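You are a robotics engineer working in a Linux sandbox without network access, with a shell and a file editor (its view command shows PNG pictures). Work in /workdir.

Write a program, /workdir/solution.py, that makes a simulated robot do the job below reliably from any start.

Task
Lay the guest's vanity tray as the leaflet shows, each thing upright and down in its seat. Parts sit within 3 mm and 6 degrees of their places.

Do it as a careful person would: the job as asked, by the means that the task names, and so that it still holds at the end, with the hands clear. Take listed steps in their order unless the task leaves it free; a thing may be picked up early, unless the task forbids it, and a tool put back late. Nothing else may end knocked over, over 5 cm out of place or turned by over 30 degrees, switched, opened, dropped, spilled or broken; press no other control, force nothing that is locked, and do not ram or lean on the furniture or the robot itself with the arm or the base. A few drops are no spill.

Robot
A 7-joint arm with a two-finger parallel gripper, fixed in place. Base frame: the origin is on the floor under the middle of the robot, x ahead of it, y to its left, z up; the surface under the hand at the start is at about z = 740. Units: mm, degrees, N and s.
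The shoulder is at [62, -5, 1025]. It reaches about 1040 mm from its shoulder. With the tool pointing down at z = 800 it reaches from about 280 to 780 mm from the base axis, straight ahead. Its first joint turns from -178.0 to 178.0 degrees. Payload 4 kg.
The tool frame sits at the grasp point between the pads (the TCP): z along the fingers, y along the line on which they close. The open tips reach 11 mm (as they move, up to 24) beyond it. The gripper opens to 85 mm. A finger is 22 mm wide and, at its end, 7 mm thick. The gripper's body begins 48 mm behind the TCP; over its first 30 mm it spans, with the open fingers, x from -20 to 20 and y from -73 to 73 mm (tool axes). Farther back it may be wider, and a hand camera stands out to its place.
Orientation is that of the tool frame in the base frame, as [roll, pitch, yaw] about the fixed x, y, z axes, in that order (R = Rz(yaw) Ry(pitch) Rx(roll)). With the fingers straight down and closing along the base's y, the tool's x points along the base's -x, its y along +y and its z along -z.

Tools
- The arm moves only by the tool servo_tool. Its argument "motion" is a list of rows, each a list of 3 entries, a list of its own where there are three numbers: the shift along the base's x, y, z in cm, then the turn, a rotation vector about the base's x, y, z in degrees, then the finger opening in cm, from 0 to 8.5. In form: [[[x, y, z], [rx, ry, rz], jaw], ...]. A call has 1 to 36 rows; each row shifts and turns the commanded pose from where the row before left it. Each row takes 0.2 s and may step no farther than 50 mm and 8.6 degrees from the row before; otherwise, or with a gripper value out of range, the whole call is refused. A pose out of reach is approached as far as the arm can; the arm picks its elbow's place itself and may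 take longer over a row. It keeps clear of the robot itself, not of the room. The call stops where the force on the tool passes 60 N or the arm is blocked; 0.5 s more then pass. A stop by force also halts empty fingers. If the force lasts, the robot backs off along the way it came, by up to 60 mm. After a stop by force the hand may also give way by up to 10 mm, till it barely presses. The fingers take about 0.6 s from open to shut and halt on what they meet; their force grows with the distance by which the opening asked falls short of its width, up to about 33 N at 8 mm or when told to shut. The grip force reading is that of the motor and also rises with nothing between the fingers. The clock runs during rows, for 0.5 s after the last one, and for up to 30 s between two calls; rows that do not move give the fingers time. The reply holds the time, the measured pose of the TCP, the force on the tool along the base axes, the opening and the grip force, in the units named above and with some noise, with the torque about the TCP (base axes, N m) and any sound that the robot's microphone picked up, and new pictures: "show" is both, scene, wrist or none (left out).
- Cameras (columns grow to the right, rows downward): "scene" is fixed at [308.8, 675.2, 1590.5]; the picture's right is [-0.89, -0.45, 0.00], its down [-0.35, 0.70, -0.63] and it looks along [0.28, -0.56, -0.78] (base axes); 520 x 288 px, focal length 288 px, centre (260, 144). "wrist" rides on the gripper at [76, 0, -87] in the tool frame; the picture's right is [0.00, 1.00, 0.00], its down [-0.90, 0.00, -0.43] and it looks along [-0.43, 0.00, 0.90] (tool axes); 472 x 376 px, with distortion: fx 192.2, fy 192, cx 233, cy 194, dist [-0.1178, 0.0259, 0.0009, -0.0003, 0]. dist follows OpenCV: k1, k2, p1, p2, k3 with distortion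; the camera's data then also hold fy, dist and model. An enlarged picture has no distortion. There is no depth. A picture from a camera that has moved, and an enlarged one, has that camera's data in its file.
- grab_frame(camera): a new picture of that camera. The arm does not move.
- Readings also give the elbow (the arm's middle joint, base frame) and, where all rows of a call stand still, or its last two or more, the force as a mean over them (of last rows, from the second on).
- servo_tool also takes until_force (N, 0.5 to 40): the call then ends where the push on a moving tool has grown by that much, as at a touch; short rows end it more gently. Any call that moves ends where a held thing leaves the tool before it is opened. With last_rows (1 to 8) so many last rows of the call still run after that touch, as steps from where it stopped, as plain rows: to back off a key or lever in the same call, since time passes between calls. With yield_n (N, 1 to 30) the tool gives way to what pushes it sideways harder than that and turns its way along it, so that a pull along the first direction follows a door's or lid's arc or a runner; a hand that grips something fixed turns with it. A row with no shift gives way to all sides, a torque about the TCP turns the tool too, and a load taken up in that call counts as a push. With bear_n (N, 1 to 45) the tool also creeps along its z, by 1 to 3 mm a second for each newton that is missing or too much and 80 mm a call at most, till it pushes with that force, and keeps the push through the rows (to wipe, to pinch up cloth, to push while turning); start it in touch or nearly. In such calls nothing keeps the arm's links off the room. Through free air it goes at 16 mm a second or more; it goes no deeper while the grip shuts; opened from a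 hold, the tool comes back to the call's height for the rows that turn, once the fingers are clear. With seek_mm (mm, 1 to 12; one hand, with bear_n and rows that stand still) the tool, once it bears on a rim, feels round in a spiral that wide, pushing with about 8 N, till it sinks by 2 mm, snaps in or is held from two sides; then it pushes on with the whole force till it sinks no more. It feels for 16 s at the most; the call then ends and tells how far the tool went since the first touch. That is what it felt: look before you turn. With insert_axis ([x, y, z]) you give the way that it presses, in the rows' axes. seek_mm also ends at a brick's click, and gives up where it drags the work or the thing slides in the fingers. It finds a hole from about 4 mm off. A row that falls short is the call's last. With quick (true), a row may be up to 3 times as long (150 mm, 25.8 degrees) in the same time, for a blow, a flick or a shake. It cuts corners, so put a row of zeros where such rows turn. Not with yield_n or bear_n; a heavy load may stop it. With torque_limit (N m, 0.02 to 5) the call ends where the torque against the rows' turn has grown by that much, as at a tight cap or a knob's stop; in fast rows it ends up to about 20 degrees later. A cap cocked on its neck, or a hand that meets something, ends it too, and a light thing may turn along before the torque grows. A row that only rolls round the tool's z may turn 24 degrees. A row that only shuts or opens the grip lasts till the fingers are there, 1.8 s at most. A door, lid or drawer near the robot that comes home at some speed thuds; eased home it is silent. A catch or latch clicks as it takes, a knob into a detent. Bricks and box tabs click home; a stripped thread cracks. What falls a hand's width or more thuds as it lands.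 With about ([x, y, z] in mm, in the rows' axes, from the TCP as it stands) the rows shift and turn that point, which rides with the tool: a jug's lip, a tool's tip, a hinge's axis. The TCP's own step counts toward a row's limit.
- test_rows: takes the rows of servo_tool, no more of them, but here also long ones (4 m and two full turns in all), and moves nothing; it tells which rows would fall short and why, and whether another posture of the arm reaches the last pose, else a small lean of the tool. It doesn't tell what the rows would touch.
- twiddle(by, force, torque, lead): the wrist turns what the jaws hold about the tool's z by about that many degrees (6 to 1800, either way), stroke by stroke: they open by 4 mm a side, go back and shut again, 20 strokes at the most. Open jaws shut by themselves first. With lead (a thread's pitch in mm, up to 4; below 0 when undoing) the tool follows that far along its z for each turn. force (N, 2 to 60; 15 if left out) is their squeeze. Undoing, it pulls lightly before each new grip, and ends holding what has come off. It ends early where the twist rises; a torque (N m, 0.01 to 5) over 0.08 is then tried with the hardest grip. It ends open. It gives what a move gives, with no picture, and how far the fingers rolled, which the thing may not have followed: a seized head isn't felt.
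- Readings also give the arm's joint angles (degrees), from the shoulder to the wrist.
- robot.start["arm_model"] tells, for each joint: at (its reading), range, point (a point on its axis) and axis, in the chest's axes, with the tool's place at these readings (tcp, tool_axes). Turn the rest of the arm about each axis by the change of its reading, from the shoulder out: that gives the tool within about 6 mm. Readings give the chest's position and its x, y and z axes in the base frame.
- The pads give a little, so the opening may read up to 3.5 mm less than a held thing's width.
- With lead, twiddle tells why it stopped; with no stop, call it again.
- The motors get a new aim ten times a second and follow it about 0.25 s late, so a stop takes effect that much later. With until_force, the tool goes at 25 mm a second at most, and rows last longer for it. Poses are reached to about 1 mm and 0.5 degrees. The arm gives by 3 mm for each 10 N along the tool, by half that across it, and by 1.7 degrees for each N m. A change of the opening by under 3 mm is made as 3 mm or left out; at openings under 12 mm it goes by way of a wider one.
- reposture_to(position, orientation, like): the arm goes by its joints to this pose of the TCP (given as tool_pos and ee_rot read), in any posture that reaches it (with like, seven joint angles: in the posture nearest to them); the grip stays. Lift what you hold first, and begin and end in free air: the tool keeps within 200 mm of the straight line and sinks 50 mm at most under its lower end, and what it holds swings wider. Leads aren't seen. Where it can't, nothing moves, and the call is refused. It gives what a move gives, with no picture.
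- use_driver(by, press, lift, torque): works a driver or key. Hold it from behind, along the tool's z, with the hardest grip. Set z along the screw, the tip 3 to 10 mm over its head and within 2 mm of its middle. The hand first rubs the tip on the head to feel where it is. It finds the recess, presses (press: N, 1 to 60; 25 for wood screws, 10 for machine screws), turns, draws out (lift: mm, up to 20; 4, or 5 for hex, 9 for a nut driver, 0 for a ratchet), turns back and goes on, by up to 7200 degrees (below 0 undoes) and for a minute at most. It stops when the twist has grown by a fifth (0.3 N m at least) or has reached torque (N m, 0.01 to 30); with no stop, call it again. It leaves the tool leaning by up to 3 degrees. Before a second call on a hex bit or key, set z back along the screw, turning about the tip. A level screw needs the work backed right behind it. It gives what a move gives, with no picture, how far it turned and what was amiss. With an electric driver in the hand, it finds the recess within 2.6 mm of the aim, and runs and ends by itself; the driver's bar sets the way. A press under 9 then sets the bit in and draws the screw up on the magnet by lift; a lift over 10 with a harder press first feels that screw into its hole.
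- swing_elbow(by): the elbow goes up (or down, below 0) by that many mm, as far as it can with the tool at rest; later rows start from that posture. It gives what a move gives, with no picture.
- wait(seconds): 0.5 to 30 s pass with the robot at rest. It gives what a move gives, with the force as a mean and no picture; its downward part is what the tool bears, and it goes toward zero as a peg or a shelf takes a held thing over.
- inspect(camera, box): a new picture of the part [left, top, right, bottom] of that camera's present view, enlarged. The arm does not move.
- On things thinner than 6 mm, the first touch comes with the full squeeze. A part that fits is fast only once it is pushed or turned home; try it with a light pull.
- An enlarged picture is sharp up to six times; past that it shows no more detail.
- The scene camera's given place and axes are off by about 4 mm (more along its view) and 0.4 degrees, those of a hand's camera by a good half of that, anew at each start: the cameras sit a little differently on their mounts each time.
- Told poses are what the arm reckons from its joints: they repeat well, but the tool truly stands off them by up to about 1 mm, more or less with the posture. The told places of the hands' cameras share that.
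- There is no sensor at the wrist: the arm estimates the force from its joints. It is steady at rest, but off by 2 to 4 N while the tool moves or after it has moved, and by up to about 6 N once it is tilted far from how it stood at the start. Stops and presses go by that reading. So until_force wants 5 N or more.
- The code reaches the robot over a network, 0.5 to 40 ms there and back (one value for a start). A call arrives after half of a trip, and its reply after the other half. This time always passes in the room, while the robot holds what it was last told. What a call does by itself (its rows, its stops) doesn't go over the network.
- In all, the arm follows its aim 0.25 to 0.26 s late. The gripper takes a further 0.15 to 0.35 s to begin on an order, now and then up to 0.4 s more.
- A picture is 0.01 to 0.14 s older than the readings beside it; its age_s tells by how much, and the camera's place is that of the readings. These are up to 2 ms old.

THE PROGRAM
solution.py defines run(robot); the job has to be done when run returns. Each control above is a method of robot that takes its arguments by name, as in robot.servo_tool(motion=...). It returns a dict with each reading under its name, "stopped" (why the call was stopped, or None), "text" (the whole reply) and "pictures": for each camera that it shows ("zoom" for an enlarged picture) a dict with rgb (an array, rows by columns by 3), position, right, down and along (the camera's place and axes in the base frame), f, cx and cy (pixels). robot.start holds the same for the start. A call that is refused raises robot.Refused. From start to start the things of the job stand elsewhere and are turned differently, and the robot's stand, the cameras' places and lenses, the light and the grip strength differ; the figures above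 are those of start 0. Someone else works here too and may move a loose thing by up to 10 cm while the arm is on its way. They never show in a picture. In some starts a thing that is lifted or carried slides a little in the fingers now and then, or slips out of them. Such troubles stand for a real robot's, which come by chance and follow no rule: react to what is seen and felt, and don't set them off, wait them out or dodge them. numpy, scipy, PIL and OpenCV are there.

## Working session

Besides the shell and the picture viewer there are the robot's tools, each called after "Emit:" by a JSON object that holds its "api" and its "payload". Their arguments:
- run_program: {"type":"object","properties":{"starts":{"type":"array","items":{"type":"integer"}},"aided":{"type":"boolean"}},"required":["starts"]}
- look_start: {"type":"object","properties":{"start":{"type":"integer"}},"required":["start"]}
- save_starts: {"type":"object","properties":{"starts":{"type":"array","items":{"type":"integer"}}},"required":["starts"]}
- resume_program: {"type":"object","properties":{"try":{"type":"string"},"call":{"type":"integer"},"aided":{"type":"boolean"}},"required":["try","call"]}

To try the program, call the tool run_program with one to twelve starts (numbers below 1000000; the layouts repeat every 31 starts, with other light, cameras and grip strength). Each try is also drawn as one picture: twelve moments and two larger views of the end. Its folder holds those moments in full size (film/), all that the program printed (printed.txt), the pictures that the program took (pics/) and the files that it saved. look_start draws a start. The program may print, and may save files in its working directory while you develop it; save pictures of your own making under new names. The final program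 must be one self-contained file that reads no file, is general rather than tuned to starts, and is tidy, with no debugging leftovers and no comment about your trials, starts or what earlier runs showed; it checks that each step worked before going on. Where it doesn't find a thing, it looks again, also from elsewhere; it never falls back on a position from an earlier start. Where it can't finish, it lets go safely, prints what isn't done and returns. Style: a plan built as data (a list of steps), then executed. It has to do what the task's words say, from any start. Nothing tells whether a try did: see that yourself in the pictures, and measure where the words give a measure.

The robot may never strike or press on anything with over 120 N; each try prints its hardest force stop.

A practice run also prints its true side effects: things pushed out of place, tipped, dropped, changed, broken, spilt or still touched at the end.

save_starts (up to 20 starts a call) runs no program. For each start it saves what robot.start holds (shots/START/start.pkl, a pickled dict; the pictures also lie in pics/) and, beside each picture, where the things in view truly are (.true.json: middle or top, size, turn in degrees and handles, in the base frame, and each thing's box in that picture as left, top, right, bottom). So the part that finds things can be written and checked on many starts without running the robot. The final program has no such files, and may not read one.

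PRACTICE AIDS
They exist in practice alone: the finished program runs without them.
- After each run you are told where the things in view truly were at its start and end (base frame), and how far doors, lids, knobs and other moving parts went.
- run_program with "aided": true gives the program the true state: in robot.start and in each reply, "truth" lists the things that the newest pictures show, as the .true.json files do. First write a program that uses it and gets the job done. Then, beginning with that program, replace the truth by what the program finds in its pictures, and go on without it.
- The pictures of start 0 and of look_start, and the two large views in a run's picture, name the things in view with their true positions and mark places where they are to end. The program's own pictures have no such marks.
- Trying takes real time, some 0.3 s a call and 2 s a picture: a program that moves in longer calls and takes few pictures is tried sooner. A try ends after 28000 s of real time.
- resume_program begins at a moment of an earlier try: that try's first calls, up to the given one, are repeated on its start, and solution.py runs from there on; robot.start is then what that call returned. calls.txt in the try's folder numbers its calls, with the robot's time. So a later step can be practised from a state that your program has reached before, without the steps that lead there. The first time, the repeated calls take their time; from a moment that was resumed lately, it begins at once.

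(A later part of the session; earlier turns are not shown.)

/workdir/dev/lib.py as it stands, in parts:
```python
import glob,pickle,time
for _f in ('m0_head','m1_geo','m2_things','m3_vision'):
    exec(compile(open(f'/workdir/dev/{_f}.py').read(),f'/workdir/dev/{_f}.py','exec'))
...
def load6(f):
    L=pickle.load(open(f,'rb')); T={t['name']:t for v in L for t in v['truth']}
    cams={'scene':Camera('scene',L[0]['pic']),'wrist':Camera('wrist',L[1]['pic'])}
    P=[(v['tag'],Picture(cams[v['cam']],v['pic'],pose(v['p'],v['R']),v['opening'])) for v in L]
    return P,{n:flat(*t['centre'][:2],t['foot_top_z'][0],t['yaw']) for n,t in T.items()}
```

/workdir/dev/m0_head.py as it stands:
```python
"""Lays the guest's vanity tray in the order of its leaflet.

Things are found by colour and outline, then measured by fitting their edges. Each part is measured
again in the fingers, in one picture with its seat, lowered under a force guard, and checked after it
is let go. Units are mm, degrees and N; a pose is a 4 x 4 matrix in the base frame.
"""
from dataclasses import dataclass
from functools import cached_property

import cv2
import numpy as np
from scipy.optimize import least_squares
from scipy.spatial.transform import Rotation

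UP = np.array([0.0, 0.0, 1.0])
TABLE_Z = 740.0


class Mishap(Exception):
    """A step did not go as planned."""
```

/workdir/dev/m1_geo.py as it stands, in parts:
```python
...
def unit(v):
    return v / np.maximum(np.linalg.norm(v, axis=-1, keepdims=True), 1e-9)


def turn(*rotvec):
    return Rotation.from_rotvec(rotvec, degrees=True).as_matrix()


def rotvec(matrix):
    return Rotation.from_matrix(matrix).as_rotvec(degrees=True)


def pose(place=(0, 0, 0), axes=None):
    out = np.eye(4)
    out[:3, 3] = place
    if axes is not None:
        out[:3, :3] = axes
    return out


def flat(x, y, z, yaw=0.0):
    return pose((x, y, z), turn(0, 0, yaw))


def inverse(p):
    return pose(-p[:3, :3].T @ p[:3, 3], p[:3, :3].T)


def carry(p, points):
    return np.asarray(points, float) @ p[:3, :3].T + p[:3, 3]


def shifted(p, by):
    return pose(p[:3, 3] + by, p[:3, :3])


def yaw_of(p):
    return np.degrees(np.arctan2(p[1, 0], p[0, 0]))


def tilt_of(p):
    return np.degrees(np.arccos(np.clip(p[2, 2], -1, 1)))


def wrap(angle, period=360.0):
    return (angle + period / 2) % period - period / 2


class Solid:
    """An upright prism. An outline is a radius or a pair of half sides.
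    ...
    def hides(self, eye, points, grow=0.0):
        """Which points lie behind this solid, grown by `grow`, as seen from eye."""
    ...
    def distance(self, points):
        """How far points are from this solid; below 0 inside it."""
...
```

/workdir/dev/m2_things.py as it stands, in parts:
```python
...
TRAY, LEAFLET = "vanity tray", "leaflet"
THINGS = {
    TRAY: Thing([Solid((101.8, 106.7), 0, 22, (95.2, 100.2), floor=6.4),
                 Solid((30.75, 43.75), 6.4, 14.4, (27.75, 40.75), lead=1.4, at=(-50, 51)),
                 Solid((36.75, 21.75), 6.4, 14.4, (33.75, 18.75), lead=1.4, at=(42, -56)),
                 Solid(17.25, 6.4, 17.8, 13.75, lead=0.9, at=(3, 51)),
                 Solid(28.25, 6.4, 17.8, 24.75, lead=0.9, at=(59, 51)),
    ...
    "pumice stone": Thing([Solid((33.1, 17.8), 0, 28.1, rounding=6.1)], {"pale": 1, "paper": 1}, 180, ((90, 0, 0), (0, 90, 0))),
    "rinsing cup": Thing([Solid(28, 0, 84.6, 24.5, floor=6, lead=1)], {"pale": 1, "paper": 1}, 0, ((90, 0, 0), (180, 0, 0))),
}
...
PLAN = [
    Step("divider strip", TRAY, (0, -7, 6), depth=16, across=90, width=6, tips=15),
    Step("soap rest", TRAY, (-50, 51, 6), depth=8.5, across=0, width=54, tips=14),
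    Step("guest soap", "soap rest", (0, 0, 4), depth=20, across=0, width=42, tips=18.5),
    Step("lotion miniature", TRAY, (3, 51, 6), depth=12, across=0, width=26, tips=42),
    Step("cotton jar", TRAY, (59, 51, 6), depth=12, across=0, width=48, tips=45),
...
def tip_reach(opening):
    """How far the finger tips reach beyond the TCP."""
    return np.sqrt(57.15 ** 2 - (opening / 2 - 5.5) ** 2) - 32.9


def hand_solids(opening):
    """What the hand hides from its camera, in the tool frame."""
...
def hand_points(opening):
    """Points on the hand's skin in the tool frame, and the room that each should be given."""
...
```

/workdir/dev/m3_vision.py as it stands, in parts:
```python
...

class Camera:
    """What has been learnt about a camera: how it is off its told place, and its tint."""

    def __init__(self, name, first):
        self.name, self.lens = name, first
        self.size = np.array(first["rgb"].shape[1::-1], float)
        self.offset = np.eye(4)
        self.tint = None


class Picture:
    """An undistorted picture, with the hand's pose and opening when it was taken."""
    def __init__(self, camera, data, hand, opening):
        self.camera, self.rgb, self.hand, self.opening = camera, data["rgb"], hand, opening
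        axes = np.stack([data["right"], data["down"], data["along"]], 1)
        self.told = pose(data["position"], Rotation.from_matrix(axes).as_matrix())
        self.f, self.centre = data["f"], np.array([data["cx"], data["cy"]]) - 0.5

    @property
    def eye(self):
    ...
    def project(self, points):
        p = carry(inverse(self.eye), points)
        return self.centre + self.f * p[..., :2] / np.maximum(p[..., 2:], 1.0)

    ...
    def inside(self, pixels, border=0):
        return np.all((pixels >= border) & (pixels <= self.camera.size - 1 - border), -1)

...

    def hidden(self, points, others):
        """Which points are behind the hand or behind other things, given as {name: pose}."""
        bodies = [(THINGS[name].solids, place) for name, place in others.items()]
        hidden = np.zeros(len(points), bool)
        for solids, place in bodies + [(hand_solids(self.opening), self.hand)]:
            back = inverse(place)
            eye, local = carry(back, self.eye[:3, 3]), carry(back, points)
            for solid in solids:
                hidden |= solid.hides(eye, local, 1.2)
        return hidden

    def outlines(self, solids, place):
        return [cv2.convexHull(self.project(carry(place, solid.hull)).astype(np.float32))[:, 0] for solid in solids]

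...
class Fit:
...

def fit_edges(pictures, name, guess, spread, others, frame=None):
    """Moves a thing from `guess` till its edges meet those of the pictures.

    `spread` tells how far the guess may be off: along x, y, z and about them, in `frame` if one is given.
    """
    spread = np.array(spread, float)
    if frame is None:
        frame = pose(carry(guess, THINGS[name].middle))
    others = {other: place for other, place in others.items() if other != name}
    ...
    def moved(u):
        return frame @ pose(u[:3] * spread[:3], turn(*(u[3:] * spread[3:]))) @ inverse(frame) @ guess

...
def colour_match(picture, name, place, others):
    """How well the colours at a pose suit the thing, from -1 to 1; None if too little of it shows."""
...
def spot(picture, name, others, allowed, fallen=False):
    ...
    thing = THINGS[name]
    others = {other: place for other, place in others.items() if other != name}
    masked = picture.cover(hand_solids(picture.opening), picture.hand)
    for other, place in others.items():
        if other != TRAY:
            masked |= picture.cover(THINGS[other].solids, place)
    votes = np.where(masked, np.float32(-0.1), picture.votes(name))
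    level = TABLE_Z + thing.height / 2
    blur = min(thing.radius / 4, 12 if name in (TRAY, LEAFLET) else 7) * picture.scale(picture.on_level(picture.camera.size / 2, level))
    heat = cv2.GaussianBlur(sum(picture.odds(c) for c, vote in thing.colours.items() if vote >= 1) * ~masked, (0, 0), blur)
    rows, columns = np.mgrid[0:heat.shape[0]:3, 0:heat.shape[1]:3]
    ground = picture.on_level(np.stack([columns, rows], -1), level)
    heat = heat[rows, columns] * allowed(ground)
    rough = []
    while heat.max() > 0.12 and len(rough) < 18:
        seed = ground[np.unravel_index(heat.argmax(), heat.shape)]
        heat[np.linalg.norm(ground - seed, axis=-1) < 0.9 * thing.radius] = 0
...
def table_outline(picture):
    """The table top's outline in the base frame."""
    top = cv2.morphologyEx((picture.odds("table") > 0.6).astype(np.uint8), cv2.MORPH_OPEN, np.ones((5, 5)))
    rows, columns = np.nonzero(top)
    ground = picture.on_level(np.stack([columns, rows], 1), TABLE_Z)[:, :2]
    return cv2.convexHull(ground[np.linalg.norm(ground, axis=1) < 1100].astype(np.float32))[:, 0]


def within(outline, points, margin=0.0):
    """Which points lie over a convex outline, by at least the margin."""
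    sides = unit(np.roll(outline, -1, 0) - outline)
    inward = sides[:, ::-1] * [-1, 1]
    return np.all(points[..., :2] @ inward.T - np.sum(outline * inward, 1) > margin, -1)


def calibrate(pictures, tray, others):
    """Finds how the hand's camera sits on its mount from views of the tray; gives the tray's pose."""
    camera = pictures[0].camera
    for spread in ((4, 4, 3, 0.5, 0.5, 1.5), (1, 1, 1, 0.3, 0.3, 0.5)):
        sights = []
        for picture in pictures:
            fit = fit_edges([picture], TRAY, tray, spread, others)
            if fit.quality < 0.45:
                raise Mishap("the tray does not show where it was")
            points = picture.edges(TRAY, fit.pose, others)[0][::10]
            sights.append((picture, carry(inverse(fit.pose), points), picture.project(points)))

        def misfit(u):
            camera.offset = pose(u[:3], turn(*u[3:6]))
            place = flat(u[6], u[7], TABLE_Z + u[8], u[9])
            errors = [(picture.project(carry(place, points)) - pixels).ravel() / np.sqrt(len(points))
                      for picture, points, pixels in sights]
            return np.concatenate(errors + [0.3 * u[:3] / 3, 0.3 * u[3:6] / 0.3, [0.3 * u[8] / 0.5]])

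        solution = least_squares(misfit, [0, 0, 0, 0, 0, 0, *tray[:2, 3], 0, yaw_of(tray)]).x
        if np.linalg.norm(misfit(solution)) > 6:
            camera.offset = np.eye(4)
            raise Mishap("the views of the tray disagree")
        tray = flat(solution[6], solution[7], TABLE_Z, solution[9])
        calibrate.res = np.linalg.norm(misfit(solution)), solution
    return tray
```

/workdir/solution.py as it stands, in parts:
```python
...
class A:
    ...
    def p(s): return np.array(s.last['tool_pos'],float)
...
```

View /workdir/v/a.png

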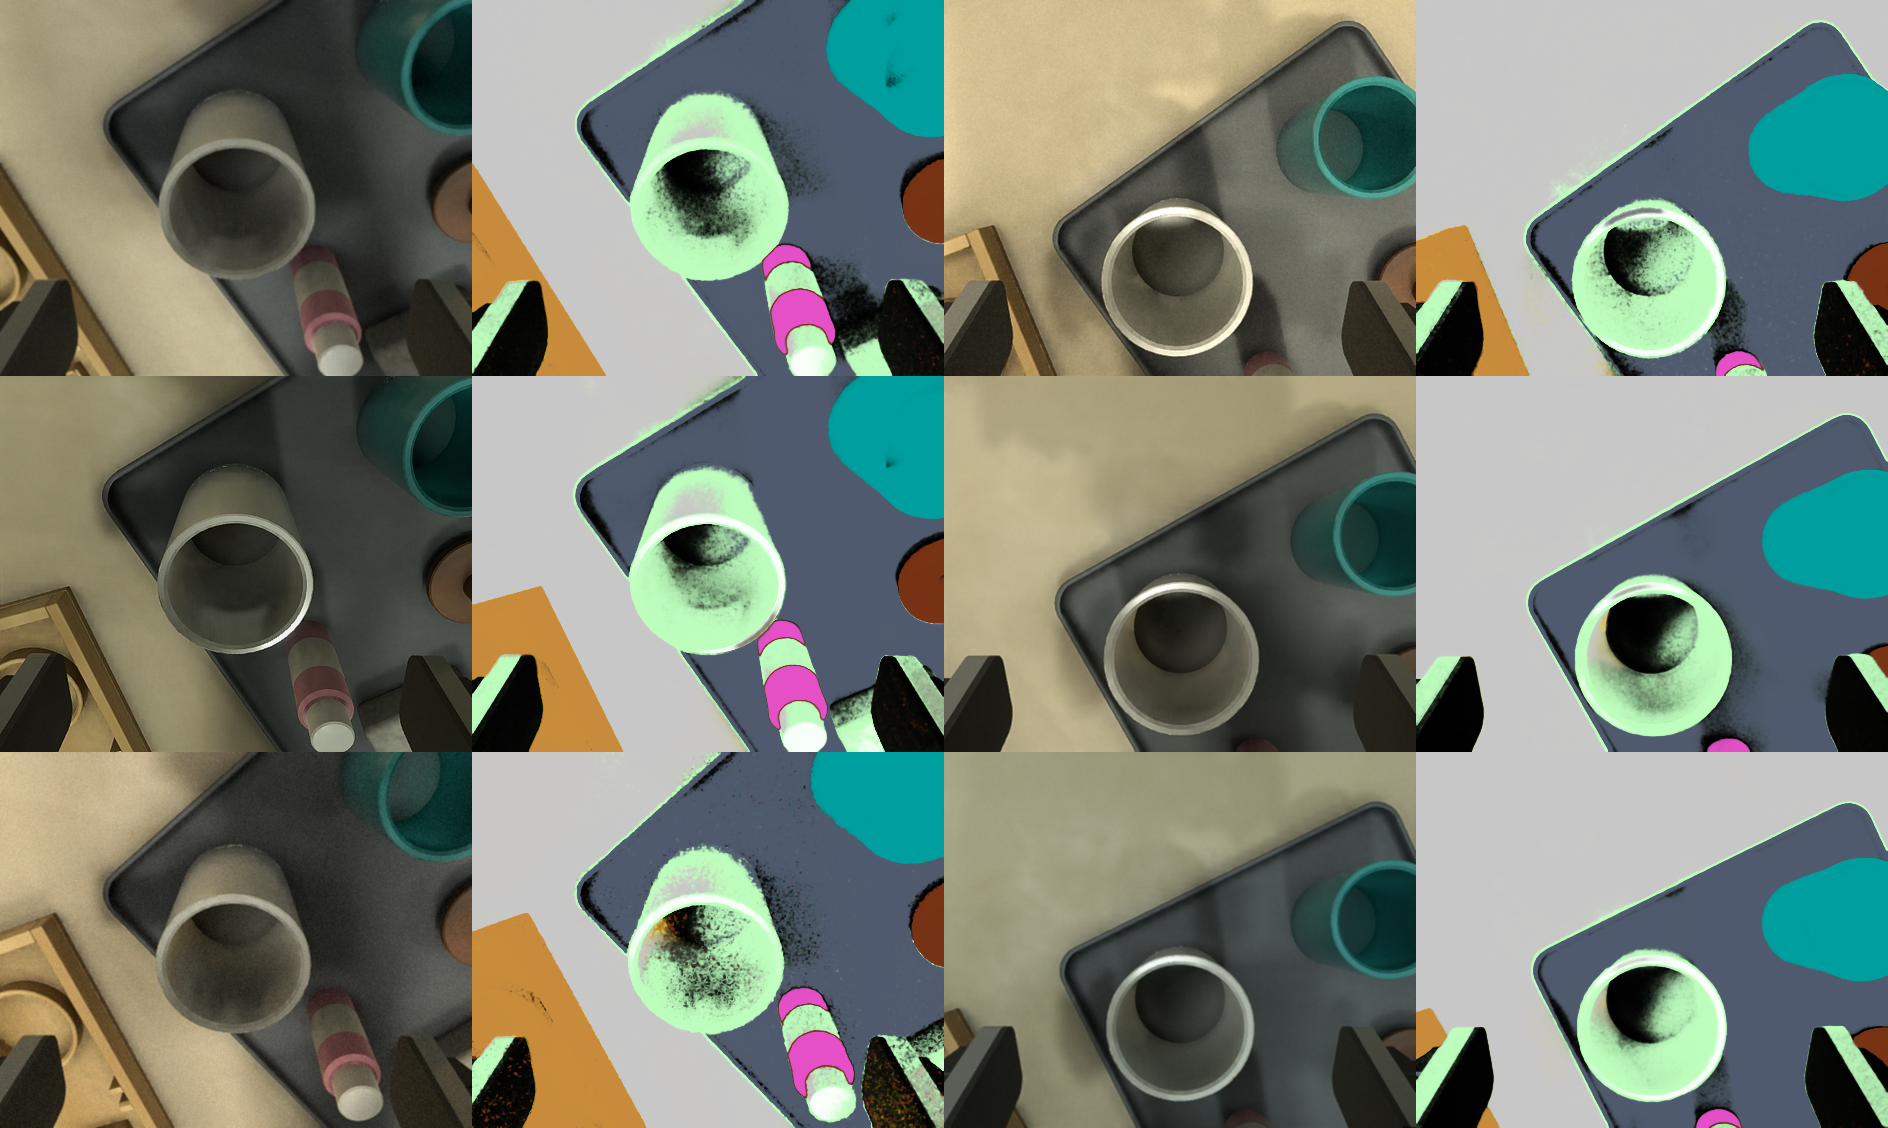

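```bash
cd /workdir/dev; python3 - <<'E'
s=open('m2_things.py').read()
s=s.replace('''24.5, floor=6, lead=1)], {"pale": 1, "paper": 1}''','''24.5, floor=6, lead=1)], {"pale": 1, "paper": 1, "black": 0}''')
s=s.replace('''(0, 0, 4), depth=20,''','''(0, 0, 3.5), depth=20,''')
open('m2_things.py','w').write(s)
s=open('m3_vision.py').read()
s=s.replace('''    def __init__(self, name, first):
        self.name, self.lens = name, first
        self.size = np.array(first["rgb"].shape[1::-1], float)
        self.offset''','''    def __init__(self, name, first):
        self.name, self.lens = name, first
        self.offset''')
s=s.replace('''        self.f, self.centre = data["f"], np.array([data["cx"], data["cy"]]) - 0.5
''','''        self.f, self.centre = data["f"], np.array([data["cx"], data["cy"]]) - 0.5
        self.size = np.array(self.rgb.shape[1::-1], float)
''')
s=s.replace("self.camera.size","self.size").replace("picture.camera.size","picture.size")
s=s.replace("        calibrate.res = np.linalg.norm(misfit(solution)), solution\n","")
open('m3_vision.py','w').write(s)
E
cat > m4_arm.py <<'E'
# ---------------------------------------------------------------- moving

SHOULDER = np.array([60.0, 0.0, 1025.0])
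UPPER_ARM, FOREARM, HAND_LENGTH = 420.8, 314.3, 309.5


def tool_axes(heading, lean=0.0):
    """Fingers down with the camera toward the heading, and leaning to point that way."""
    return turn(0, 0, heading) @ turn(0, -lean, 0) @ np.diag([1.0, -1.0, -1.0])


def bearing(hand):
    return np.degrees(np.arctan2(hand[1, 3], hand[0, 3] - SHOULDER[0]))


def twist(hand):
    """How far the last joint is turned at this pose, roughly."""
    x, y = hand[:3, 0], hand[:3, 1]
    return wrap(np.degrees(np.arctan2(x[1] + y[0], x[0] - y[1])) - bearing(hand))


def in_reach(hand):
    wrist = hand[:3, 3] - HAND_LENGTH * hand[:3, 2] - SHOULDER
    span = np.linalg.norm(wrist)
    if not 330 < span < 712 or np.hypot(wrist[0], wrist[1]) < 170 or abs(twist(hand)) > 140:
        return False
    dip = np.arccos((span ** 2 + FOREARM ** 2 - UPPER_ARM ** 2) / (2 * span * FOREARM))
    forearm = np.cos(dip) * unit(wrist) - np.sin(dip) * unit(UP - wrist * wrist[2] / span ** 2)
    return forearm @ hand[:3, 2] > np.cos(np.radians(108))


class Arm:
    def __init__(self, robot):
        self.robot = robot
        self.jaw = 85.0
        self.read(robot.start)

    def read(self, reply):
        self.hand = pose(reply["tool_pos"], Rotation.from_euler("xyz", reply["ee_rot"], degrees=True).as_matrix())
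        self.opening, self.last_joint = reply["opening"], reply["joint angles"][-1]
        return reply["stopped"]

    def send(self, moves, **options):
        """Runs (shift, turn) rows; tells why they were stopped, if they were."""
        rows = [[(np.asarray(shift) / 10).tolist(), np.asarray(spin).tolist(), self.jaw / 10] for shift, spin in moves]
        for first in range(0, len(rows), 36):
            stopped = self.read(self.robot.servo_tool(motion=rows[first:first + 36], **options))
            if stopped:
                return stopped
        return None

    def way(self, start, goal):
        """A straight way as a function of the share gone, and the turn on it; it never winds the last joint up."""
        wound = twist(start) if abs(twist(start)) < 150 else self.last_joint + wrap(twist(start) - self.last_joint)
        swing = twist(goal) + bearing(goal) - wound - bearing(start)
        rest = rotvec(turn(0, 0, -swing) @ goal[:3, :3] @ start[:3, :3].T)

        def at(share):
            return pose(start[:3, 3] + share * (goal - start)[:3, 3],
                        turn(0, 0, share * swing) @ turn(*(share * rest)) @ start[:3, :3])
        return at, abs(swing) + np.linalg.norm(rest)

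    def glide(self, goal, stride=40.0, **options):
        """Moves straight to a pose with a soft start and end, by `stride` mm a row at most."""
        at, angle = self.way(self.hand, goal)
        need = max(np.linalg.norm((goal - self.hand)[:3, 3]) / stride, angle / 7.5)
        paces = [1.0]
        while sum(paces) / max(paces) < need or (len(paces) < 3 and need > 0.3):
            count = len(paces) + 1
            paces = [min(i + 1, count - i, 3) for i in range(count)]
        poses = [at(share) for share in np.cumsum([0] + paces) / sum(paces)]
        return self.send([((b - a)[:3, 3], rotvec(b[:3, :3] @ a[:3, :3].T)) for a, b in zip(poses, poses[1:])], **options)

    def miss(self, goal):
        return max(np.linalg.norm((goal - self.hand)[:3, 3]), np.linalg.norm(rotvec(goal[:3, :3] @ self.hand[:3, :3].T)))

    def go(self, goal, stride=40.0, within_mm=2.0, **options):
        """Moves to a pose, and checks that it got there."""
        for _ in range(3):
            stopped = self.glide(goal, stride, **options)
            if stopped:
                raise Mishap(f"the arm was stopped: {stopped}")
            if self.miss(goal) < within_mm:
                return
        if self.miss(goal) > 3:
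            raise Mishap("the arm does not get where it should")

    def rise_to(self, z, stride=25.0):
        if self.hand[2, 3] < z - 2:
            self.go(shifted(self.hand, (z - self.hand[2, 3]) * UP), stride, within_mm=3)

    def grip(self, opening):
        self.jaw = float(np.clip(opening, 0, 85))
        self.send([(np.zeros(3), np.zeros(3))])


E
cat > m5_job.py <<'E'
# ---------------------------------------------------------------- the job

TRAVEL_Z = 905.0        # the empty hand clears everything on the table at this height
SURVEY = [(520, azimuth) for azimuth in (-20, 10, 40)]
WIDER_SURVEY = [(600, -35), (600, 55), (400, 55), (400, 10), (400, -35)]
WIDE_BOX = [63, 40, 403, 310]
FLOORS = {"table": TABLE_Z, "slate": TABLE_Z + 4, "wood": TABLE_Z + 6}
FOUND = 1.2             # the merit from which a thing counts as spotted


def grip_on(step, heading, lean):
    """The hand's pose in the part's frame."""
    axes = tool_axes(heading, lean)
    back = min((THINGS[step.part].height - step.tips) / 2, 15)
    height = step.tips + 11 * abs(axes[2, 0]) - back * axes[2, 2]
    return pose(height * UP - (tip_reach(step.width) - back) * axes[:, 2], axes)


@dataclass
class Grasp:
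    """How a part is to be taken, and how the hand is to stand when it is put in."""
    grip: np.ndarray
    opening: float
    heading: float


class Job:
    def __init__(self, robot):
        self.robot, self.arm = robot, Arm(robot)
        self.scene, self.wrist = (Camera(name, robot.start["pictures"][name]) for name in ("scene", "wrist"))
        self.mount = inverse(self.arm.hand) @ self.picture_of(self.wrist, self.wrist.lens).told
        self.places = {}
        self.table = None
        self.held = None

    # -------- looking

    def picture_of(self, camera, data):
        return Picture(camera, data, self.arm.hand, self.arm.opening)

    def zoom(self, camera, box):
        return self.picture_of(camera, self.robot.inspect(camera=camera.name, box=box)["pictures"]["zoom"])

    def look_at(self, points, margin=30.0):
        """A picture from the hand that takes in these points."""
        lens, local = self.wrist.lens, carry(inverse(self.arm.hand @ self.mount), points)
        depth = np.maximum(local[:, 2:], 30)
        pixels = np.vstack([[lens["cx"], lens["cy"]] + lens["f"] * (local[:, :2] + m) / depth for m in (-margin, margin)])
        size = np.array(lens["rgb"].shape[1::-1])
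        half = size * np.clip((np.ptp(pixels, axis=0) / size).max(), 0.36, 0.74) / 2
        middle = np.clip((pixels.min(0) + pixels.max(0)) / 2, half + 20, size - half - 20)
        return self.zoom(self.wrist, [int(v) for v in (*(middle - half), *(middle + half))])

    def look_at_thing(self, name, margin=30.0):
        return self.look_at(carry(self.places[name], THINGS[name].hull), margin)

    def on_table(self, points):
        return within(self.table, points, 8)

    def spot_all(self, pictures, names, fallen=False):
        """Finds things in pictures, the surest first, so that no two take the same place."""
        def best(name):
            found = [pair for picture in pictures for pair in spot(picture, name, self.places, self.on_table, fallen)]
            return max(found, key=lambda pair: pair[0], default=(0.0, None))

        first = {name: best(name) for name in names}
        for name in sorted(first, key=lambda name: -first[name][0]):
            merit, place = first[name]
            if merit > FOUND and any(np.linalg.norm((place - other)[:2, 3]) < 50 for other in self.places.values()):
                merit, place = best(name)
            if merit > FOUND:
                self.places[name] = place

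    def survey(self):
        """Finds the table, the leaflet, the tray and the parts."""
        picture = self.picture_of(self.scene, self.scene.lens)
        self.table = table_outline(picture)
        self.spot_all([picture], [LEAFLET])
        self.find([TRAY] + [step.part for step in PLAN])
        self.check_camera()

    def view_from(self, radius, azimuth):
        self.arm.rise_to(TRAVEL_Z)
        self.arm.go(pose(turn(0, 0, azimuth) @ [radius, 0, 1020], tool_axes(azimuth, 20)), 45, within_mm=10)
        return self.zoom(self.wrist, WIDE_BOX)

    def find(self, names):
        """Looks for things from above, and from elsewhere for those that do not show."""
        for name in names:
            self.places.pop(name, None)
        pictures = [self.view_from(*view) for view in SURVEY]
        self.spot_all(pictures, names)
        for view in WIDER_SURVEY:
            missing = [name for name in names if name not in self.places]
            if missing:
                self.spot_all([self.view_from(*view)], missing)

    def check_camera(self):
        """Views the tray from three sides to learn how the hand's camera sits."""
        pictures = []
        for heading in (80, 0, -80):
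            axes = tool_axes(heading)
            eye = self.places[TRAY][:3, 3] - 265 * axes @ self.mount[:3, 2]
            self.arm.go(pose(eye - axes @ self.mount[:3, 3], axes), within_mm=10)
            pictures.append(self.look_at_thing(TRAY, 15))
        self.places[TRAY] = calibrate(pictures, self.places[TRAY], self.places)

    def floor_under(self, picture, name):
        """The height of what a thing stands on, told by the colour round its foot."""
        place = self.places[name]
        ring = carry(place, Solid.ring(np.add(THINGS[name].solids[0].outline, 5), 3)[0])
        pixels = picture.project(ring[~picture.hidden(ring, self.places)])
        columns, rows = np.round(pixels[picture.inside(pixels)]).astype(int).T
        odds = {colour: picture.odds(colour)[rows, columns].sum() for colour in FLOORS}
        odds["slate"] *= 2
        return FLOORS[max(odds, key=odds.get)] if max(odds.values()) > 3 else place[2, 3]

    def measure(self, picture, name, spread):
        """Measures a standing thing near its known place; tells whether it is there."""
        turned = min(spread, 0.5 * spread * 100 / THINGS[name].radius) if THINGS[name].period else 0
        fit = fit_edges([picture], name, self.places[name], (spread, spread, 0.2, 0, 0, turned), self.places)
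        match = colour_match(picture, name, fit.pose, self.places)
        there = fit.quality > 0.45 and (match is None or match > 0.15)
        if there:
            self.places[name] = fit.pose
        return there

    def sight(self, name, spread):
        """Looks at a standing part again, and follows it if it has been moved."""
        picture = self.look_at_thing(name)
        if not self.measure(picture, name, spread):
            del self.places[name]
            picture = self.zoom(self.wrist, WIDE_BOX)
            self.spot_all([picture], [name])
            if name not in self.places:
                raise Mishap(f"the {name} is gone from its place")
        lift = self.floor_under(picture, name) - self.places[name][2, 3]
        if abs(lift) > 0.5:
            self.places[name] = shifted(self.places[name], lift * UP)
            self.measure(picture, name, 3)

    # -------- planning

    def room(self, points, but=()):
        """How far points are from the known things and the table."""
        gap = points[:, 2] - TABLE_Z - 4
        for name, place in self.places.items():
            local = carry(inverse(place), points)
            if name not in but and np.linalg.norm(local - THINGS[name].middle, axis=1).min() < THINGS[name].radius + 60:
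                for solid in THINGS[name].solids:
                    gap = np.minimum(gap, solid.distance(local) - (20 if name == LEAFLET else 0))
        return gap

    def crowding(self, hand, opening, but):
        """The cost of bringing the hand straight down to a pose."""
        if not in_reach(hand) or not in_reach(shifted(hand, (TRAVEL_Z - hand[2, 3]) * UP)):
            return np.inf
        points, margins = hand_points(opening)
        points = carry(hand, points)
        gap = min((self.room(points + rise * UP, but) - margins).min() for rise in (0, 15, 35, 60))
        return max(6 - gap, 0) + 20 * max(-gap, 0) + max(abs(twist(hand)) - 100, 0) / 10

    def seat_of(self, step, yaw=0.0):
        return self.places[step.base] @ flat(*step.seat, yaw)

    def choose_grasp(self, step):
        """The grasp with the most room at both ends, the least lean and the best view of the seat."""
        thing, place = THINGS[step.part], self.places[step.part]
        headings = (step.across - 90, step.across + 90) if thing.period else range(0, 360, 15)
        foot = carry(self.seat_of(step), Solid.ring(thing.solids[0].outline, 8)[0] + (step.depth + 1) * UP)
        options = []
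        for lean in (0, 5, 10, 15, 20, 25, 30, -10, -20):
            takes, puts = [], []
            for heading in headings:
                grip = grip_on(step, heading, lean)
                for extra in (24, 12):
                    opening = min(step.width + extra, 85)
                    cost = self.crowding(place @ grip, opening, [step.part]) + (24 - extra) / 5
                    takes.append((cost + abs(twist(place @ grip)) / 60, heading, opening))
                hand = self.seat_of(step) @ grip
                hidden = hidden_from((hand @ self.mount)[:3, 3], foot, {
                    name: p for name, p in self.places.items() if name not in (step.part, step.base)})
                cost = self.crowding(hand, step.width + 8, [step.part, step.base]) + 15 * hidden.mean()
                puts.append((cost + abs(twist(hand)) / 60, heading))
            (take_cost, heading, opening), (put_cost, put_heading) = min(takes), min(puts)
            options.append((take_cost + put_cost + abs(lean) / 3, Grasp(grip_on(step, heading, lean), opening, put_heading - heading)))
        cost, grasp = min(options, key=lambda pair: pair[0])
        if cost > 80:
            raise Mishap(f"there is no room to take the {step.part}")
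        return grasp

    # -------- handling

    def take(self, step):
        """Goes to a part, looking again on the way down, and grips it."""
        arm, name = self.arm, step.part
        for _ in range(4):
            grasp, planned = self.choose_grasp(step), self.places[name]
            hand = planned @ grasp.grip
            arm.rise_to(TRAVEL_Z)
            arm.jaw = grasp.opening
            for rise in (TRAVEL_Z - hand[2, 3], THINGS[name].height - step.tips + 8):
                arm.go(shifted(self.places[name] @ grasp.grip, rise * UP))
                self.sight(name, 5)
                change = inverse(planned) @ self.places[name]
                if np.linalg.norm(change[:3, 3]) > 14 or abs(yaw_of(change)) > 12:
                    break
            else:
                break
        else:
            raise Mishap(f"the {name} does not stay in its place")
        hand = self.places[name] @ grasp.grip
        arm.go(shifted(hand, rise * UP), 10, within_mm=0.7)
        arm.go(hand, 5, within_mm=0.7, until_force=8)
        arm.grip(step.width - 10)
        if not -4.5 < arm.opening - step.width < 2.5:
            raise Mishap(f"the fingers did not close on the {name}")
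        self.held = inverse(arm.hand) @ self.places.pop(name)
        return grasp

    def carry_over(self, step, goal):
        """Carries the held part to above a pose of the hand, no higher than it must."""
        arm = self.arm
        points = np.vstack([carry(self.held, THINGS[step.part].hull), hand_points(step.width)[0]])
        for z in np.arange(max(arm.hand[2, 3] + 25, goal[2, 3] + step.depth + 10), 1000, 8):
            start, end = (shifted(p, (z - p[2, 3]) * UP) for p in (arm.hand, goal))
            at = arm.way(start, end)[0]
            if all(self.room(carry(at(share), points)).min() > 16 for share in np.linspace(0, 1, 40)):
                break
        arm.go(start, 15)
        arm.go(end, 28)

    def measure_held(self, picture, step):
        """Measures how the part sits in the fingers."""
        guess = self.arm.hand @ self.held
        fits = [fit_edges([picture], step.part, guess, spread, self.places, self.arm.hand)
                for spread in ((1.5, 0.6, 1.5, 0.5, 1.5, 0.5), (5, 1, 7, 1, 10, 1))]
        fit = fits[1] if fits[1].quality > fits[0].quality + 0.04 else fits[0]
        if fit.quality < 0.4:
            raise Mishap(f"the {step.part} does not show in the fingers")
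        self.held = inverse(self.arm.hand) @ fit.pose
        return fit.pose

    def hand_for_seat(self, step):
        """The hand's pose that puts the held part upright into its seat, with the least turn from here."""
        seat, part = self.seat_of(step), self.arm.hand @ self.held
        yaw = yaw_of(inverse(seat) @ part)
        period = THINGS[step.part].period
        return seat @ flat(0, 0, 0, np.round(yaw / period) * period if period else yaw) @ inverse(self.held)

    def aim(self, step):
        """Measures the held part and its seat in one picture."""
        hull = THINGS[step.part].hull
        picture = self.look_at(np.vstack([carry(self.arm.hand @ self.held, hull), carry(self.seat_of(step), hull)]), 35)
        self.places[step.part] = self.measure_held(picture, step)
        there = self.measure(picture, step.base, 2)
        del self.places[step.part]
        if not there:
            raise Mishap(f"the {step.base} is gone from its place")
        return self.hand_for_seat(step)

    def put(self, step, grasp):
        """Brings the held part over its seat, lines it up and lowers it till it is down."""
        arm = self.arm
        self.carry_over(step, self.seat_of(step, grasp.heading) @ inverse(self.held))
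        goal = self.aim(step)
        for force in (8, 12, 20):
            for _ in range(3):
                arm.go(shifted(goal, (step.depth + 4) * UP), 12, within_mm=0.4)
                goal = self.aim(step)
                if arm.miss(shifted(goal, (arm.hand - goal)[2, 3] * UP)) < 0.6:
                    break
            arm.glide(shifted(goal, -2.5 * UP), 2.5, until_force=force)
            short = (arm.hand - goal)[2, 3]
            if short < max(step.depth - step.tips, 0) + 2.5:
                return
        raise Mishap(f"the {step.part} does not go into its seat")

    def let_go(self, step):
        arm = self.arm
        self.places[step.part], self.held = arm.hand @ self.held, None
        arm.grip(step.width + 8)
        arm.go(shifted(arm.hand, (THINGS[step.part].height - step.tips + 15) * UP), 12)
        arm.jaw = 85.0
        arm.rise_to(TRAVEL_Z)

    def seated(self, picture, step):
        """Whether the picture shows the part upright and down in its seat."""
        name = step.part
        self.measure(picture, step.base, 1.5)
        seat = self.seat_of(step)
        fit = fit_edges([picture], name, seat, (2, 2, 3, 2, 2, 2 if THINGS[name].period else 0), self.places)
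        off = inverse(seat) @ fit.pose
        return fit.quality > 0.45 and np.hypot(off[0, 3], off[1, 3]) < 2.8 and off[2, 3] < 3 and tilt_of(off) < 5

    def lay(self, step):
        self.put(step, self.take(step))
        self.let_go(step)
        if not self.seated(self.look_at_thing(step.part, 50), step):
            raise Mishap(f"the {step.part} is not down in its seat")


def run(robot):
    job = Job(robot)
    job.survey()
    for step in PLAN:
        try:
            job.lay(step)
        except Mishap as mishap:
            print("MISHAP", mishap)
            if job.held is not None:
                job.let_go(step)
            job.arm.grip(85)
            job.arm.rise_to(TRAVEL_Z)
E
python3 - <<'E'
s=open('m3_vision.py').read()
a=s.index("    def hidden(self, points, others):"); b=s.index("    def outlines(")
s=s[:a]+'''    def hidden(self, points, others):
        """Which points are behind the hand or behind other things."""
        eye, back = self.eye[:3, 3], inverse(self.hand)
        fingers = [solid.hides(carry(back, eye), carry(back, points), 1.2) for solid in hand_solids(self.opening)]
        return hidden_from(eye, points, others) | np.any(fingers, 0)

'''+s[b:]
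s=s.replace('''class Camera:''','''def hidden_from(eye, points, things):
    """Which points are behind things, given as {name: pose}."""
    hidden = np.zeros(len(points), bool)
    for name, place in things.items():
        back = inverse(place)
        for solid in THINGS[name].solids:
            hidden |= solid.hides(carry(back, eye), carry(back, points), 1.2)
    return hidden


class Camera:''')
open('m3_vision.py','w').write(s)
s=open('lib.py').read()
s=s.replace("'m3_vision')","'m3_vision','m4_arm','m5_job')")
open('lib.py','w').write(s)
E
cat > hooks.py <<'E'


# ======== development hooks
import pickle as _pk, time as _tm
_LOG = []; _F = open('dbg.txt', 'w'); _ST = {'t': 0, 'truth': {}, 'n': 0, 'job': None}
def _p(*a):
    print(*a, file=_F); _F.flush()
def _r(v, n=1): return np.round(np.asarray(v, float), n).tolist()
def _ps(p): return f"{_r(p[:3,3])} yaw {yaw_of(p):.1f} tilt {tilt_of(p):.1f}"
def _truth(r):
    for t in r.get('truth') or []:
        n = t['name']; o = _ST['truth'].get(n)
        if o and (np.abs(np.subtract(o['centre'], t['centre'])).max() > 1.5 or abs(o['tilt'] - t['tilt']) > 1):
            _p('      TRUTH', n, t['centre'], 'yaw', t['yaw'], 'tilt', t['tilt'], t['foot_top_z'], 'was', o['centre'])
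        _ST['truth'][n] = t
class _Rob:
    def __init__(s, r): s.r = r; s.start = r.start; s.Refused = r.Refused; _truth(r.start)
    def __getattr__(s, k):
        def f(**kw):
            r = getattr(s.r, k)(**kw); _ST['n'] += 1
            if 'tool_pos' in r:
                m = kw.get('motion')
                _p(f"  #{_ST['n']} t={r['t']:.1f} {k}", len(m) if m else '', {a: b for a, b in kw.items() if a != 'motion'} or '', _r(r['tool_pos']), _r(r['ee_rot']), 'F', _r(r['force']), 'op', r['opening'], 'j7', r['joint angles'][-1], r['stopped'] or '', r.get('sound') or '')
                if r['stopped'] or 'thud' in r['text'] or 'click' in r['text']: _p('      TEXT', r['text'].split('\n')[0][:300], [l for l in r['text'].split('\n') if 'sound' in l])
            else:
                _p(f"  #{_ST['n']} {k}", kw, 'pic', len(_LOG))
                j = _ST['job']; a = j.arm
                _LOG.append(dict(pic=list(r['pictures'].values())[0], cam=kw['camera'], hand=a.hand, opening=a.opening, truth=r.get('truth'), places=dict(j.places), held=j.held, offset=j.wrist.offset, tint=j.wrist.tint, fits=[], n=_ST['n']))
            _truth(r)
            return r
        return f
_fit0 = fit_edges
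def fit_edges(pictures, name, guess, spread, others, frame=None):
    f = _fit0(pictures, name, guess, spread, others, frame)
    if not _ST.get('quiet'):
        d = inverse(guess) @ f.pose
        _p(f"      fit {name} {_r(spread)} q={f.quality:.2f} {_ps(f.pose)} moved {_r((f.pose-guess)[:3,3])} {_r(rotvec(d[:3,:3]))}")
        for v in _LOG[::-1]:
            if v['pic']['rgb'] is pictures[0].rgb:
                v['fits'].append((name, f.pose, f.quality, guess, tuple(spread), dict(others), frame)); break
    return f
_spot0 = spot
def spot(picture, name, *a, **k):
    _ST['quiet'] = 1; r = _spot0(picture, name, *a, **k); _ST['quiet'] = 0
    if r and r[0][0] > 0.9: _p(f"      spot {name} {r[0][0]:.2f} {_ps(r[0][1])}")
    return r
def _wrap(name):
    f = getattr(Job, name)
    def g(self, *a, **k):
        _ST['job'] = self
        _p(name, *[x.part if isinstance(x, Step) else x for x in a if isinstance(x, (Step, str, list))])
        try: r = f(self, *a, **k)
        except Mishap as m:
            if not getattr(m, 'seen', 0): _p('MISHAP', name, m); m.seen = 1
            raise
        if isinstance(r, (bool, np.bool_)): _p('   ->', name, r)
        if isinstance(r, Grasp): _p('   -> lean', round(np.degrees(np.arccos(-r.grip[2, 2]))), 'opening', r.opening) if name == 'choose_grasp' else 0
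        return r
    setattr(Job, name, g)
for _n in ('survey', 'find', 'check_camera', 'choose_grasp', 'take', 'put', 'let_go', 'seated', 'lay', 'stand_up', 'recover', 'review', 'put_down'):
    if hasattr(Job, _n): _wrap(_n)
_run0 = run
def run(robot):
    t = _tm.process_time()
    try: _run0(_Rob(robot))
    finally:
        _p('END cpu', round(_tm.process_time() - t, 1))
        for v in _LOG:
            v['pic'] = dict(v['pic']); v['pic']['rgb'] = cv2.imencode('.png', v['pic']['rgb'])[1]
        _pk.dump(_LOG, open('log.pkl', 'wb'))
E
cat > build.sh <<'E'
cd /workdir/dev
cat m0_head.py m1_geo.py m2_things.py m3_vision.py m4_arm.py m5_job.py > ../solution.py
if [ "$1" != final ]; then cat hooks.py >> ../solution.py; fi
python3 -m py_compile ../solution.py && wc -l ../solution.py
E
bash build.sh
cat > t_plan.py <<'E'
from lib import *
import json
for f in sorted(glob.glob('/workdir/runs/006_*/log.pkl')):
    P,T=load6(f); j=Job.__new__(Job); j.places={n:p for n,p in T.items() if n in THINGS}
    j.mount=inverse(P[1][1].hand)@P[1][1].told
    lp=T['vanity tray leaflet']@flat(0,-95,4)@pose(axes=turn(-29.5,0,0)); j.places[LEAFLET]=lp
    out=[];t=time.time()
    for s in PLAN:
        try:
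            g=j.choose_grasp(s); h=j.places[s.part]@g.grip; h2=j.seat_of(s,g.heading)@g.grip
            out.append('%s l%d o%d %d>%d'%(s.part.split()[-1],round(np.degrees(np.arcsin(g.grip[2,0]))),g.opening-s.width,round(twist(h)+bearing(h)),round(twist(h2)+bearing(h2))))
        except Mishap as m: out.append(str(m))
        j.places[s.part]=j.seat_of(s)
    print(f[-15:-8],' | '.join(out),round(time.time()-t,1))
E
python3 t_plan.py
```

```text
1150 ../solution.py
_start1 strip l0 o24 -10>91 | rest l5 o24 -10>1 | soap l25 o24 -10>1 | miniature l0 o24 -4>16 | jar l0 o24 -34>46 | stopper l0 o24 -19>16 | stone l0 o24 -79>91 | cup l0 o24 -4>31 4.3
start13 strip l0 o24 4>91 | rest l10 o24 4>1 | soap l15 o24 4>1 | miniature l10 o24 -15>16 | jar l15 o24 -30>46 | stopper l5 o24 -15>1 | stone l0 o24 -75>91 | cup l10 o24 0>16 2.7
start14 strip l0 o24 -1>86 | rest l0 o24 -1>-4 | soap l0 o24 -1>-4 | miniature l0 o24 -5>11 | jar l0 o24 -35>41 | stopper l0 o24 -20>11 | stone l0 o24 -80>86 | cup l0 o24 -5>26 4.4
start15 strip l0 o24 -19>-74 | rest l10 o24 -19>16 | soap l30 o24 -19>16 | miniature l5 o24 -6>16 | jar l15 o24 -36>-44 | stopper l5 o24 -21>1 | stone l0 o24 -81>-74 | cup l10 o24 -6>16 2.7
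start17 strip l0 o24 -2>90 | rest l0 o24 -2>0 | soap l5 o24 -2>0 | miniature l0 o24 -10>15 | jar l5 o24 -25>45 | stopper l0 o24 -25>0 | stone l0 o24 -70>90 | cup l0 o24 -10>15 3.9
start18 strip l0 o24 14>-81 | rest l0 o24 14>9 | soap l10 o24 14>9 | miniature l0 o24 -9>9 | jar l10 o24 -39>54 | stopper l0 o24 -24>9 | stone l0 o24 -84>-81 | cup l0 o24 -9>9 3.9
start19 strip l5 o24 9>83 | rest l0 o24 9>-7 | soap l20 o24 9>-7 | miniature l0 o24 -14>8 | jar l0 o24 -59>38 | stopper l0 o24 -14>8 | stone l0 o24 -104>83 | cup l0 o24 -14>23 3.6
_start3 strip l0 o24 -2>95 | rest l0 o24 -2>5 | soap l20 o24 -2>5 | miniature l0 o24 -9>5 | jar l15 o24 -39>50 | stopper l0 o24 -24>5 | stone l0 o24 -84>95 | cup l5 o24 -9>20 3.4
_start4 strip l0 o24 21>89 | rest l0 o24 21>-1 | soap l0 o24 21>-1 | miniature l0 o24 -17>-1 | jar l5 o24 -47>44 | stopper l0 o24 -32>-1 | stone l0 o24 -92>-91 | cup l0 o24 -17>14 4.9
_start6 strip l0 o24 7>-73 | rest l0 o24 7>17 | soap l0 o24 7>17 | miniature l0 o24 -11>2 | jar l0 o24 -56>-28 | stopper l0 o24 -26>2 | stone l0 o24 -101>-73 | cup l0 o24 -11>17 4.2
_start8 strip l0 o24 -19>83 | rest l0 o24 -19>-7 | soap l0 o24 -19>-7 | miniature l0 o24 -10>23 | jar l0 o24 -25>38 | stopper l0 o24 -25>8 | stone l0 o24 -70>83 | cup l0 o24 -10>23 4.5
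_start9 strip l5 o24 6>81 | rest l10 o24 6>-9 | soap l30 o24 6>-9 | miniature l0 o24 -1>21 | jar l0 o24 29>36 | stopper l0 o24 -16>21 | stone l0 o24 74>81 | cup l0 o24 -1>36 4.8
```

Emit:
{"api": "run_program", "payload": {"starts": [0,1], "aided": true}}

```text
start 0: the program ran to its end; ended at 276 s after 218 calls; force stops 0; side effects: none; picture: runs/007_start0/film.png
truly, at the start (base frame, mm): vanity tray middle [605.0, 93.0, 751.0], turned -94.0 degrees; divider strip middle [573.0, 299.0, 762.0], turned 172.0 degrees; soap rest middle [526.0, 396.0, 756.0], turned -98.0 degrees; guest soap middle [645.0, 380.0, 760.0], turned -98.0 degrees; lotion miniature middle [583.0, -188.0, 785.0], turned -93.0 degrees; cotton jar middle [664.0, -286.0, 780.0], turned -93.0 degrees; jar stopper middle [574.0, -282.0, 759.0], turned -93.0 degrees; pumice stone middle [507.0, -222.0, 758.0], turned -93.0 degrees; rinsing cup middle [668.0, -192.0, 786.0], turned -93.0 degrees; jar parts tray middle [591.0, -236.0, 746.0], turned -93.0 degrees
truly, at the end (base frame, mm): vanity tray middle [606.0, 93.0, 751.0], turned -94.0 degrees; divider strip middle [600.0, 95.0, 772.0], turned -94.0 degrees; soap rest middle [661.0, 140.0, 758.0], turned -94.0 degrees; guest soap middle [662.0, 140.0, 766.0], turned -93.0 degrees; lotion miniature middle [658.0, 87.0, 787.0], turned -66.0 degrees; cotton jar middle [654.0, 32.0, 782.0], turned -7.0 degrees; jar stopper middle [654.0, 31.0, 828.0], turned -47.0 degrees; pumice stone middle [547.0, 54.0, 760.0], turned 86.0 degrees; rinsing cup middle [554.0, 146.0, 788.0], turned -66.0 degrees; soap parts tray middle [581.0, 353.0, 748.0], turned -98.0 degrees; vanity tray leaflet middle [938.0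, 120.0, 873.0], turned -104.0 degrees; jar parts tray middle [591.0, -236.0, 746.0], turned -93.0 degrees
MISHAP the divider strip does not go into its seat
MISHAP the cotton jar is gone from its place
MISHAP the pumice stone is not down in its seat

start 1: the program ran to its end; ended at 278 s after 221 calls; force stops 0; side effects: none; picture: runs/007_start1/film.png
truly, at the start (base frame, mm): vanity tray middle [609.0, 213.0, 751.0], turned -89.0 degrees; divider strip middle [555.0, 433.0, 762.0], turned 170.0 degrees; soap rest middle [512.0, 532.0, 756.0], turned -100.0 degrees; guest soap middle [630.0, 511.0, 760.0], turned -100.0 degrees; lotion miniature middle [594.0, -27.0, 785.0], turned -79.0 degrees; cotton jar middle [696.0, -102.0, 780.0], turned -79.0 degrees; jar stopper middle [607.0, -120.0, 759.0], turned -79.0 degrees; pumice stone middle [528.0, -77.0, 758.0], turned -79.0 degrees; rinsing cup middle [677.0, -10.0, 786.0], turned -79.0 degrees; soap parts tray middle [565.0, 487.0, 748.0], turned -100.0 degrees
truly, at the end (base frame, mm): vanity tray middle [608.0, 215.0, 751.0], turned -89.0 degrees; divider strip middle [601.0, 215.0, 764.0], turned -90.0 degrees; soap rest middle [659.0, 265.0, 758.0], turned -89.0 degrees; guest soap middle [660.0, 266.0, 766.0], turned -89.0 degrees; lotion miniature middle [658.0, 212.0, 787.0], turned -63.0 degrees; cotton jar middle [660.0, 157.0, 782.0], turned -3.0 degrees; jar stopper middle [659.0, 157.0, 826.0], turned -48.0 degrees; pumice stone middle [553.0, 172.0, 760.0], turned 91.0 degrees; rinsing cup middle [552.0, 264.0, 788.0], turned -48.0 degrees; soap parts tray middle [565.0, 487.0, 748.0], turned -100.0 degrees; jar parts tray middle [613.0, -71.0, 746.0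], turned -79.0 degrees; vanity tray leaflet middle [957.0, 241.0, 873.0], turned -84.0 degrees
MISHAP the cotton jar is gone from its place
MISHAP the pumice stone is not down in its seat
```

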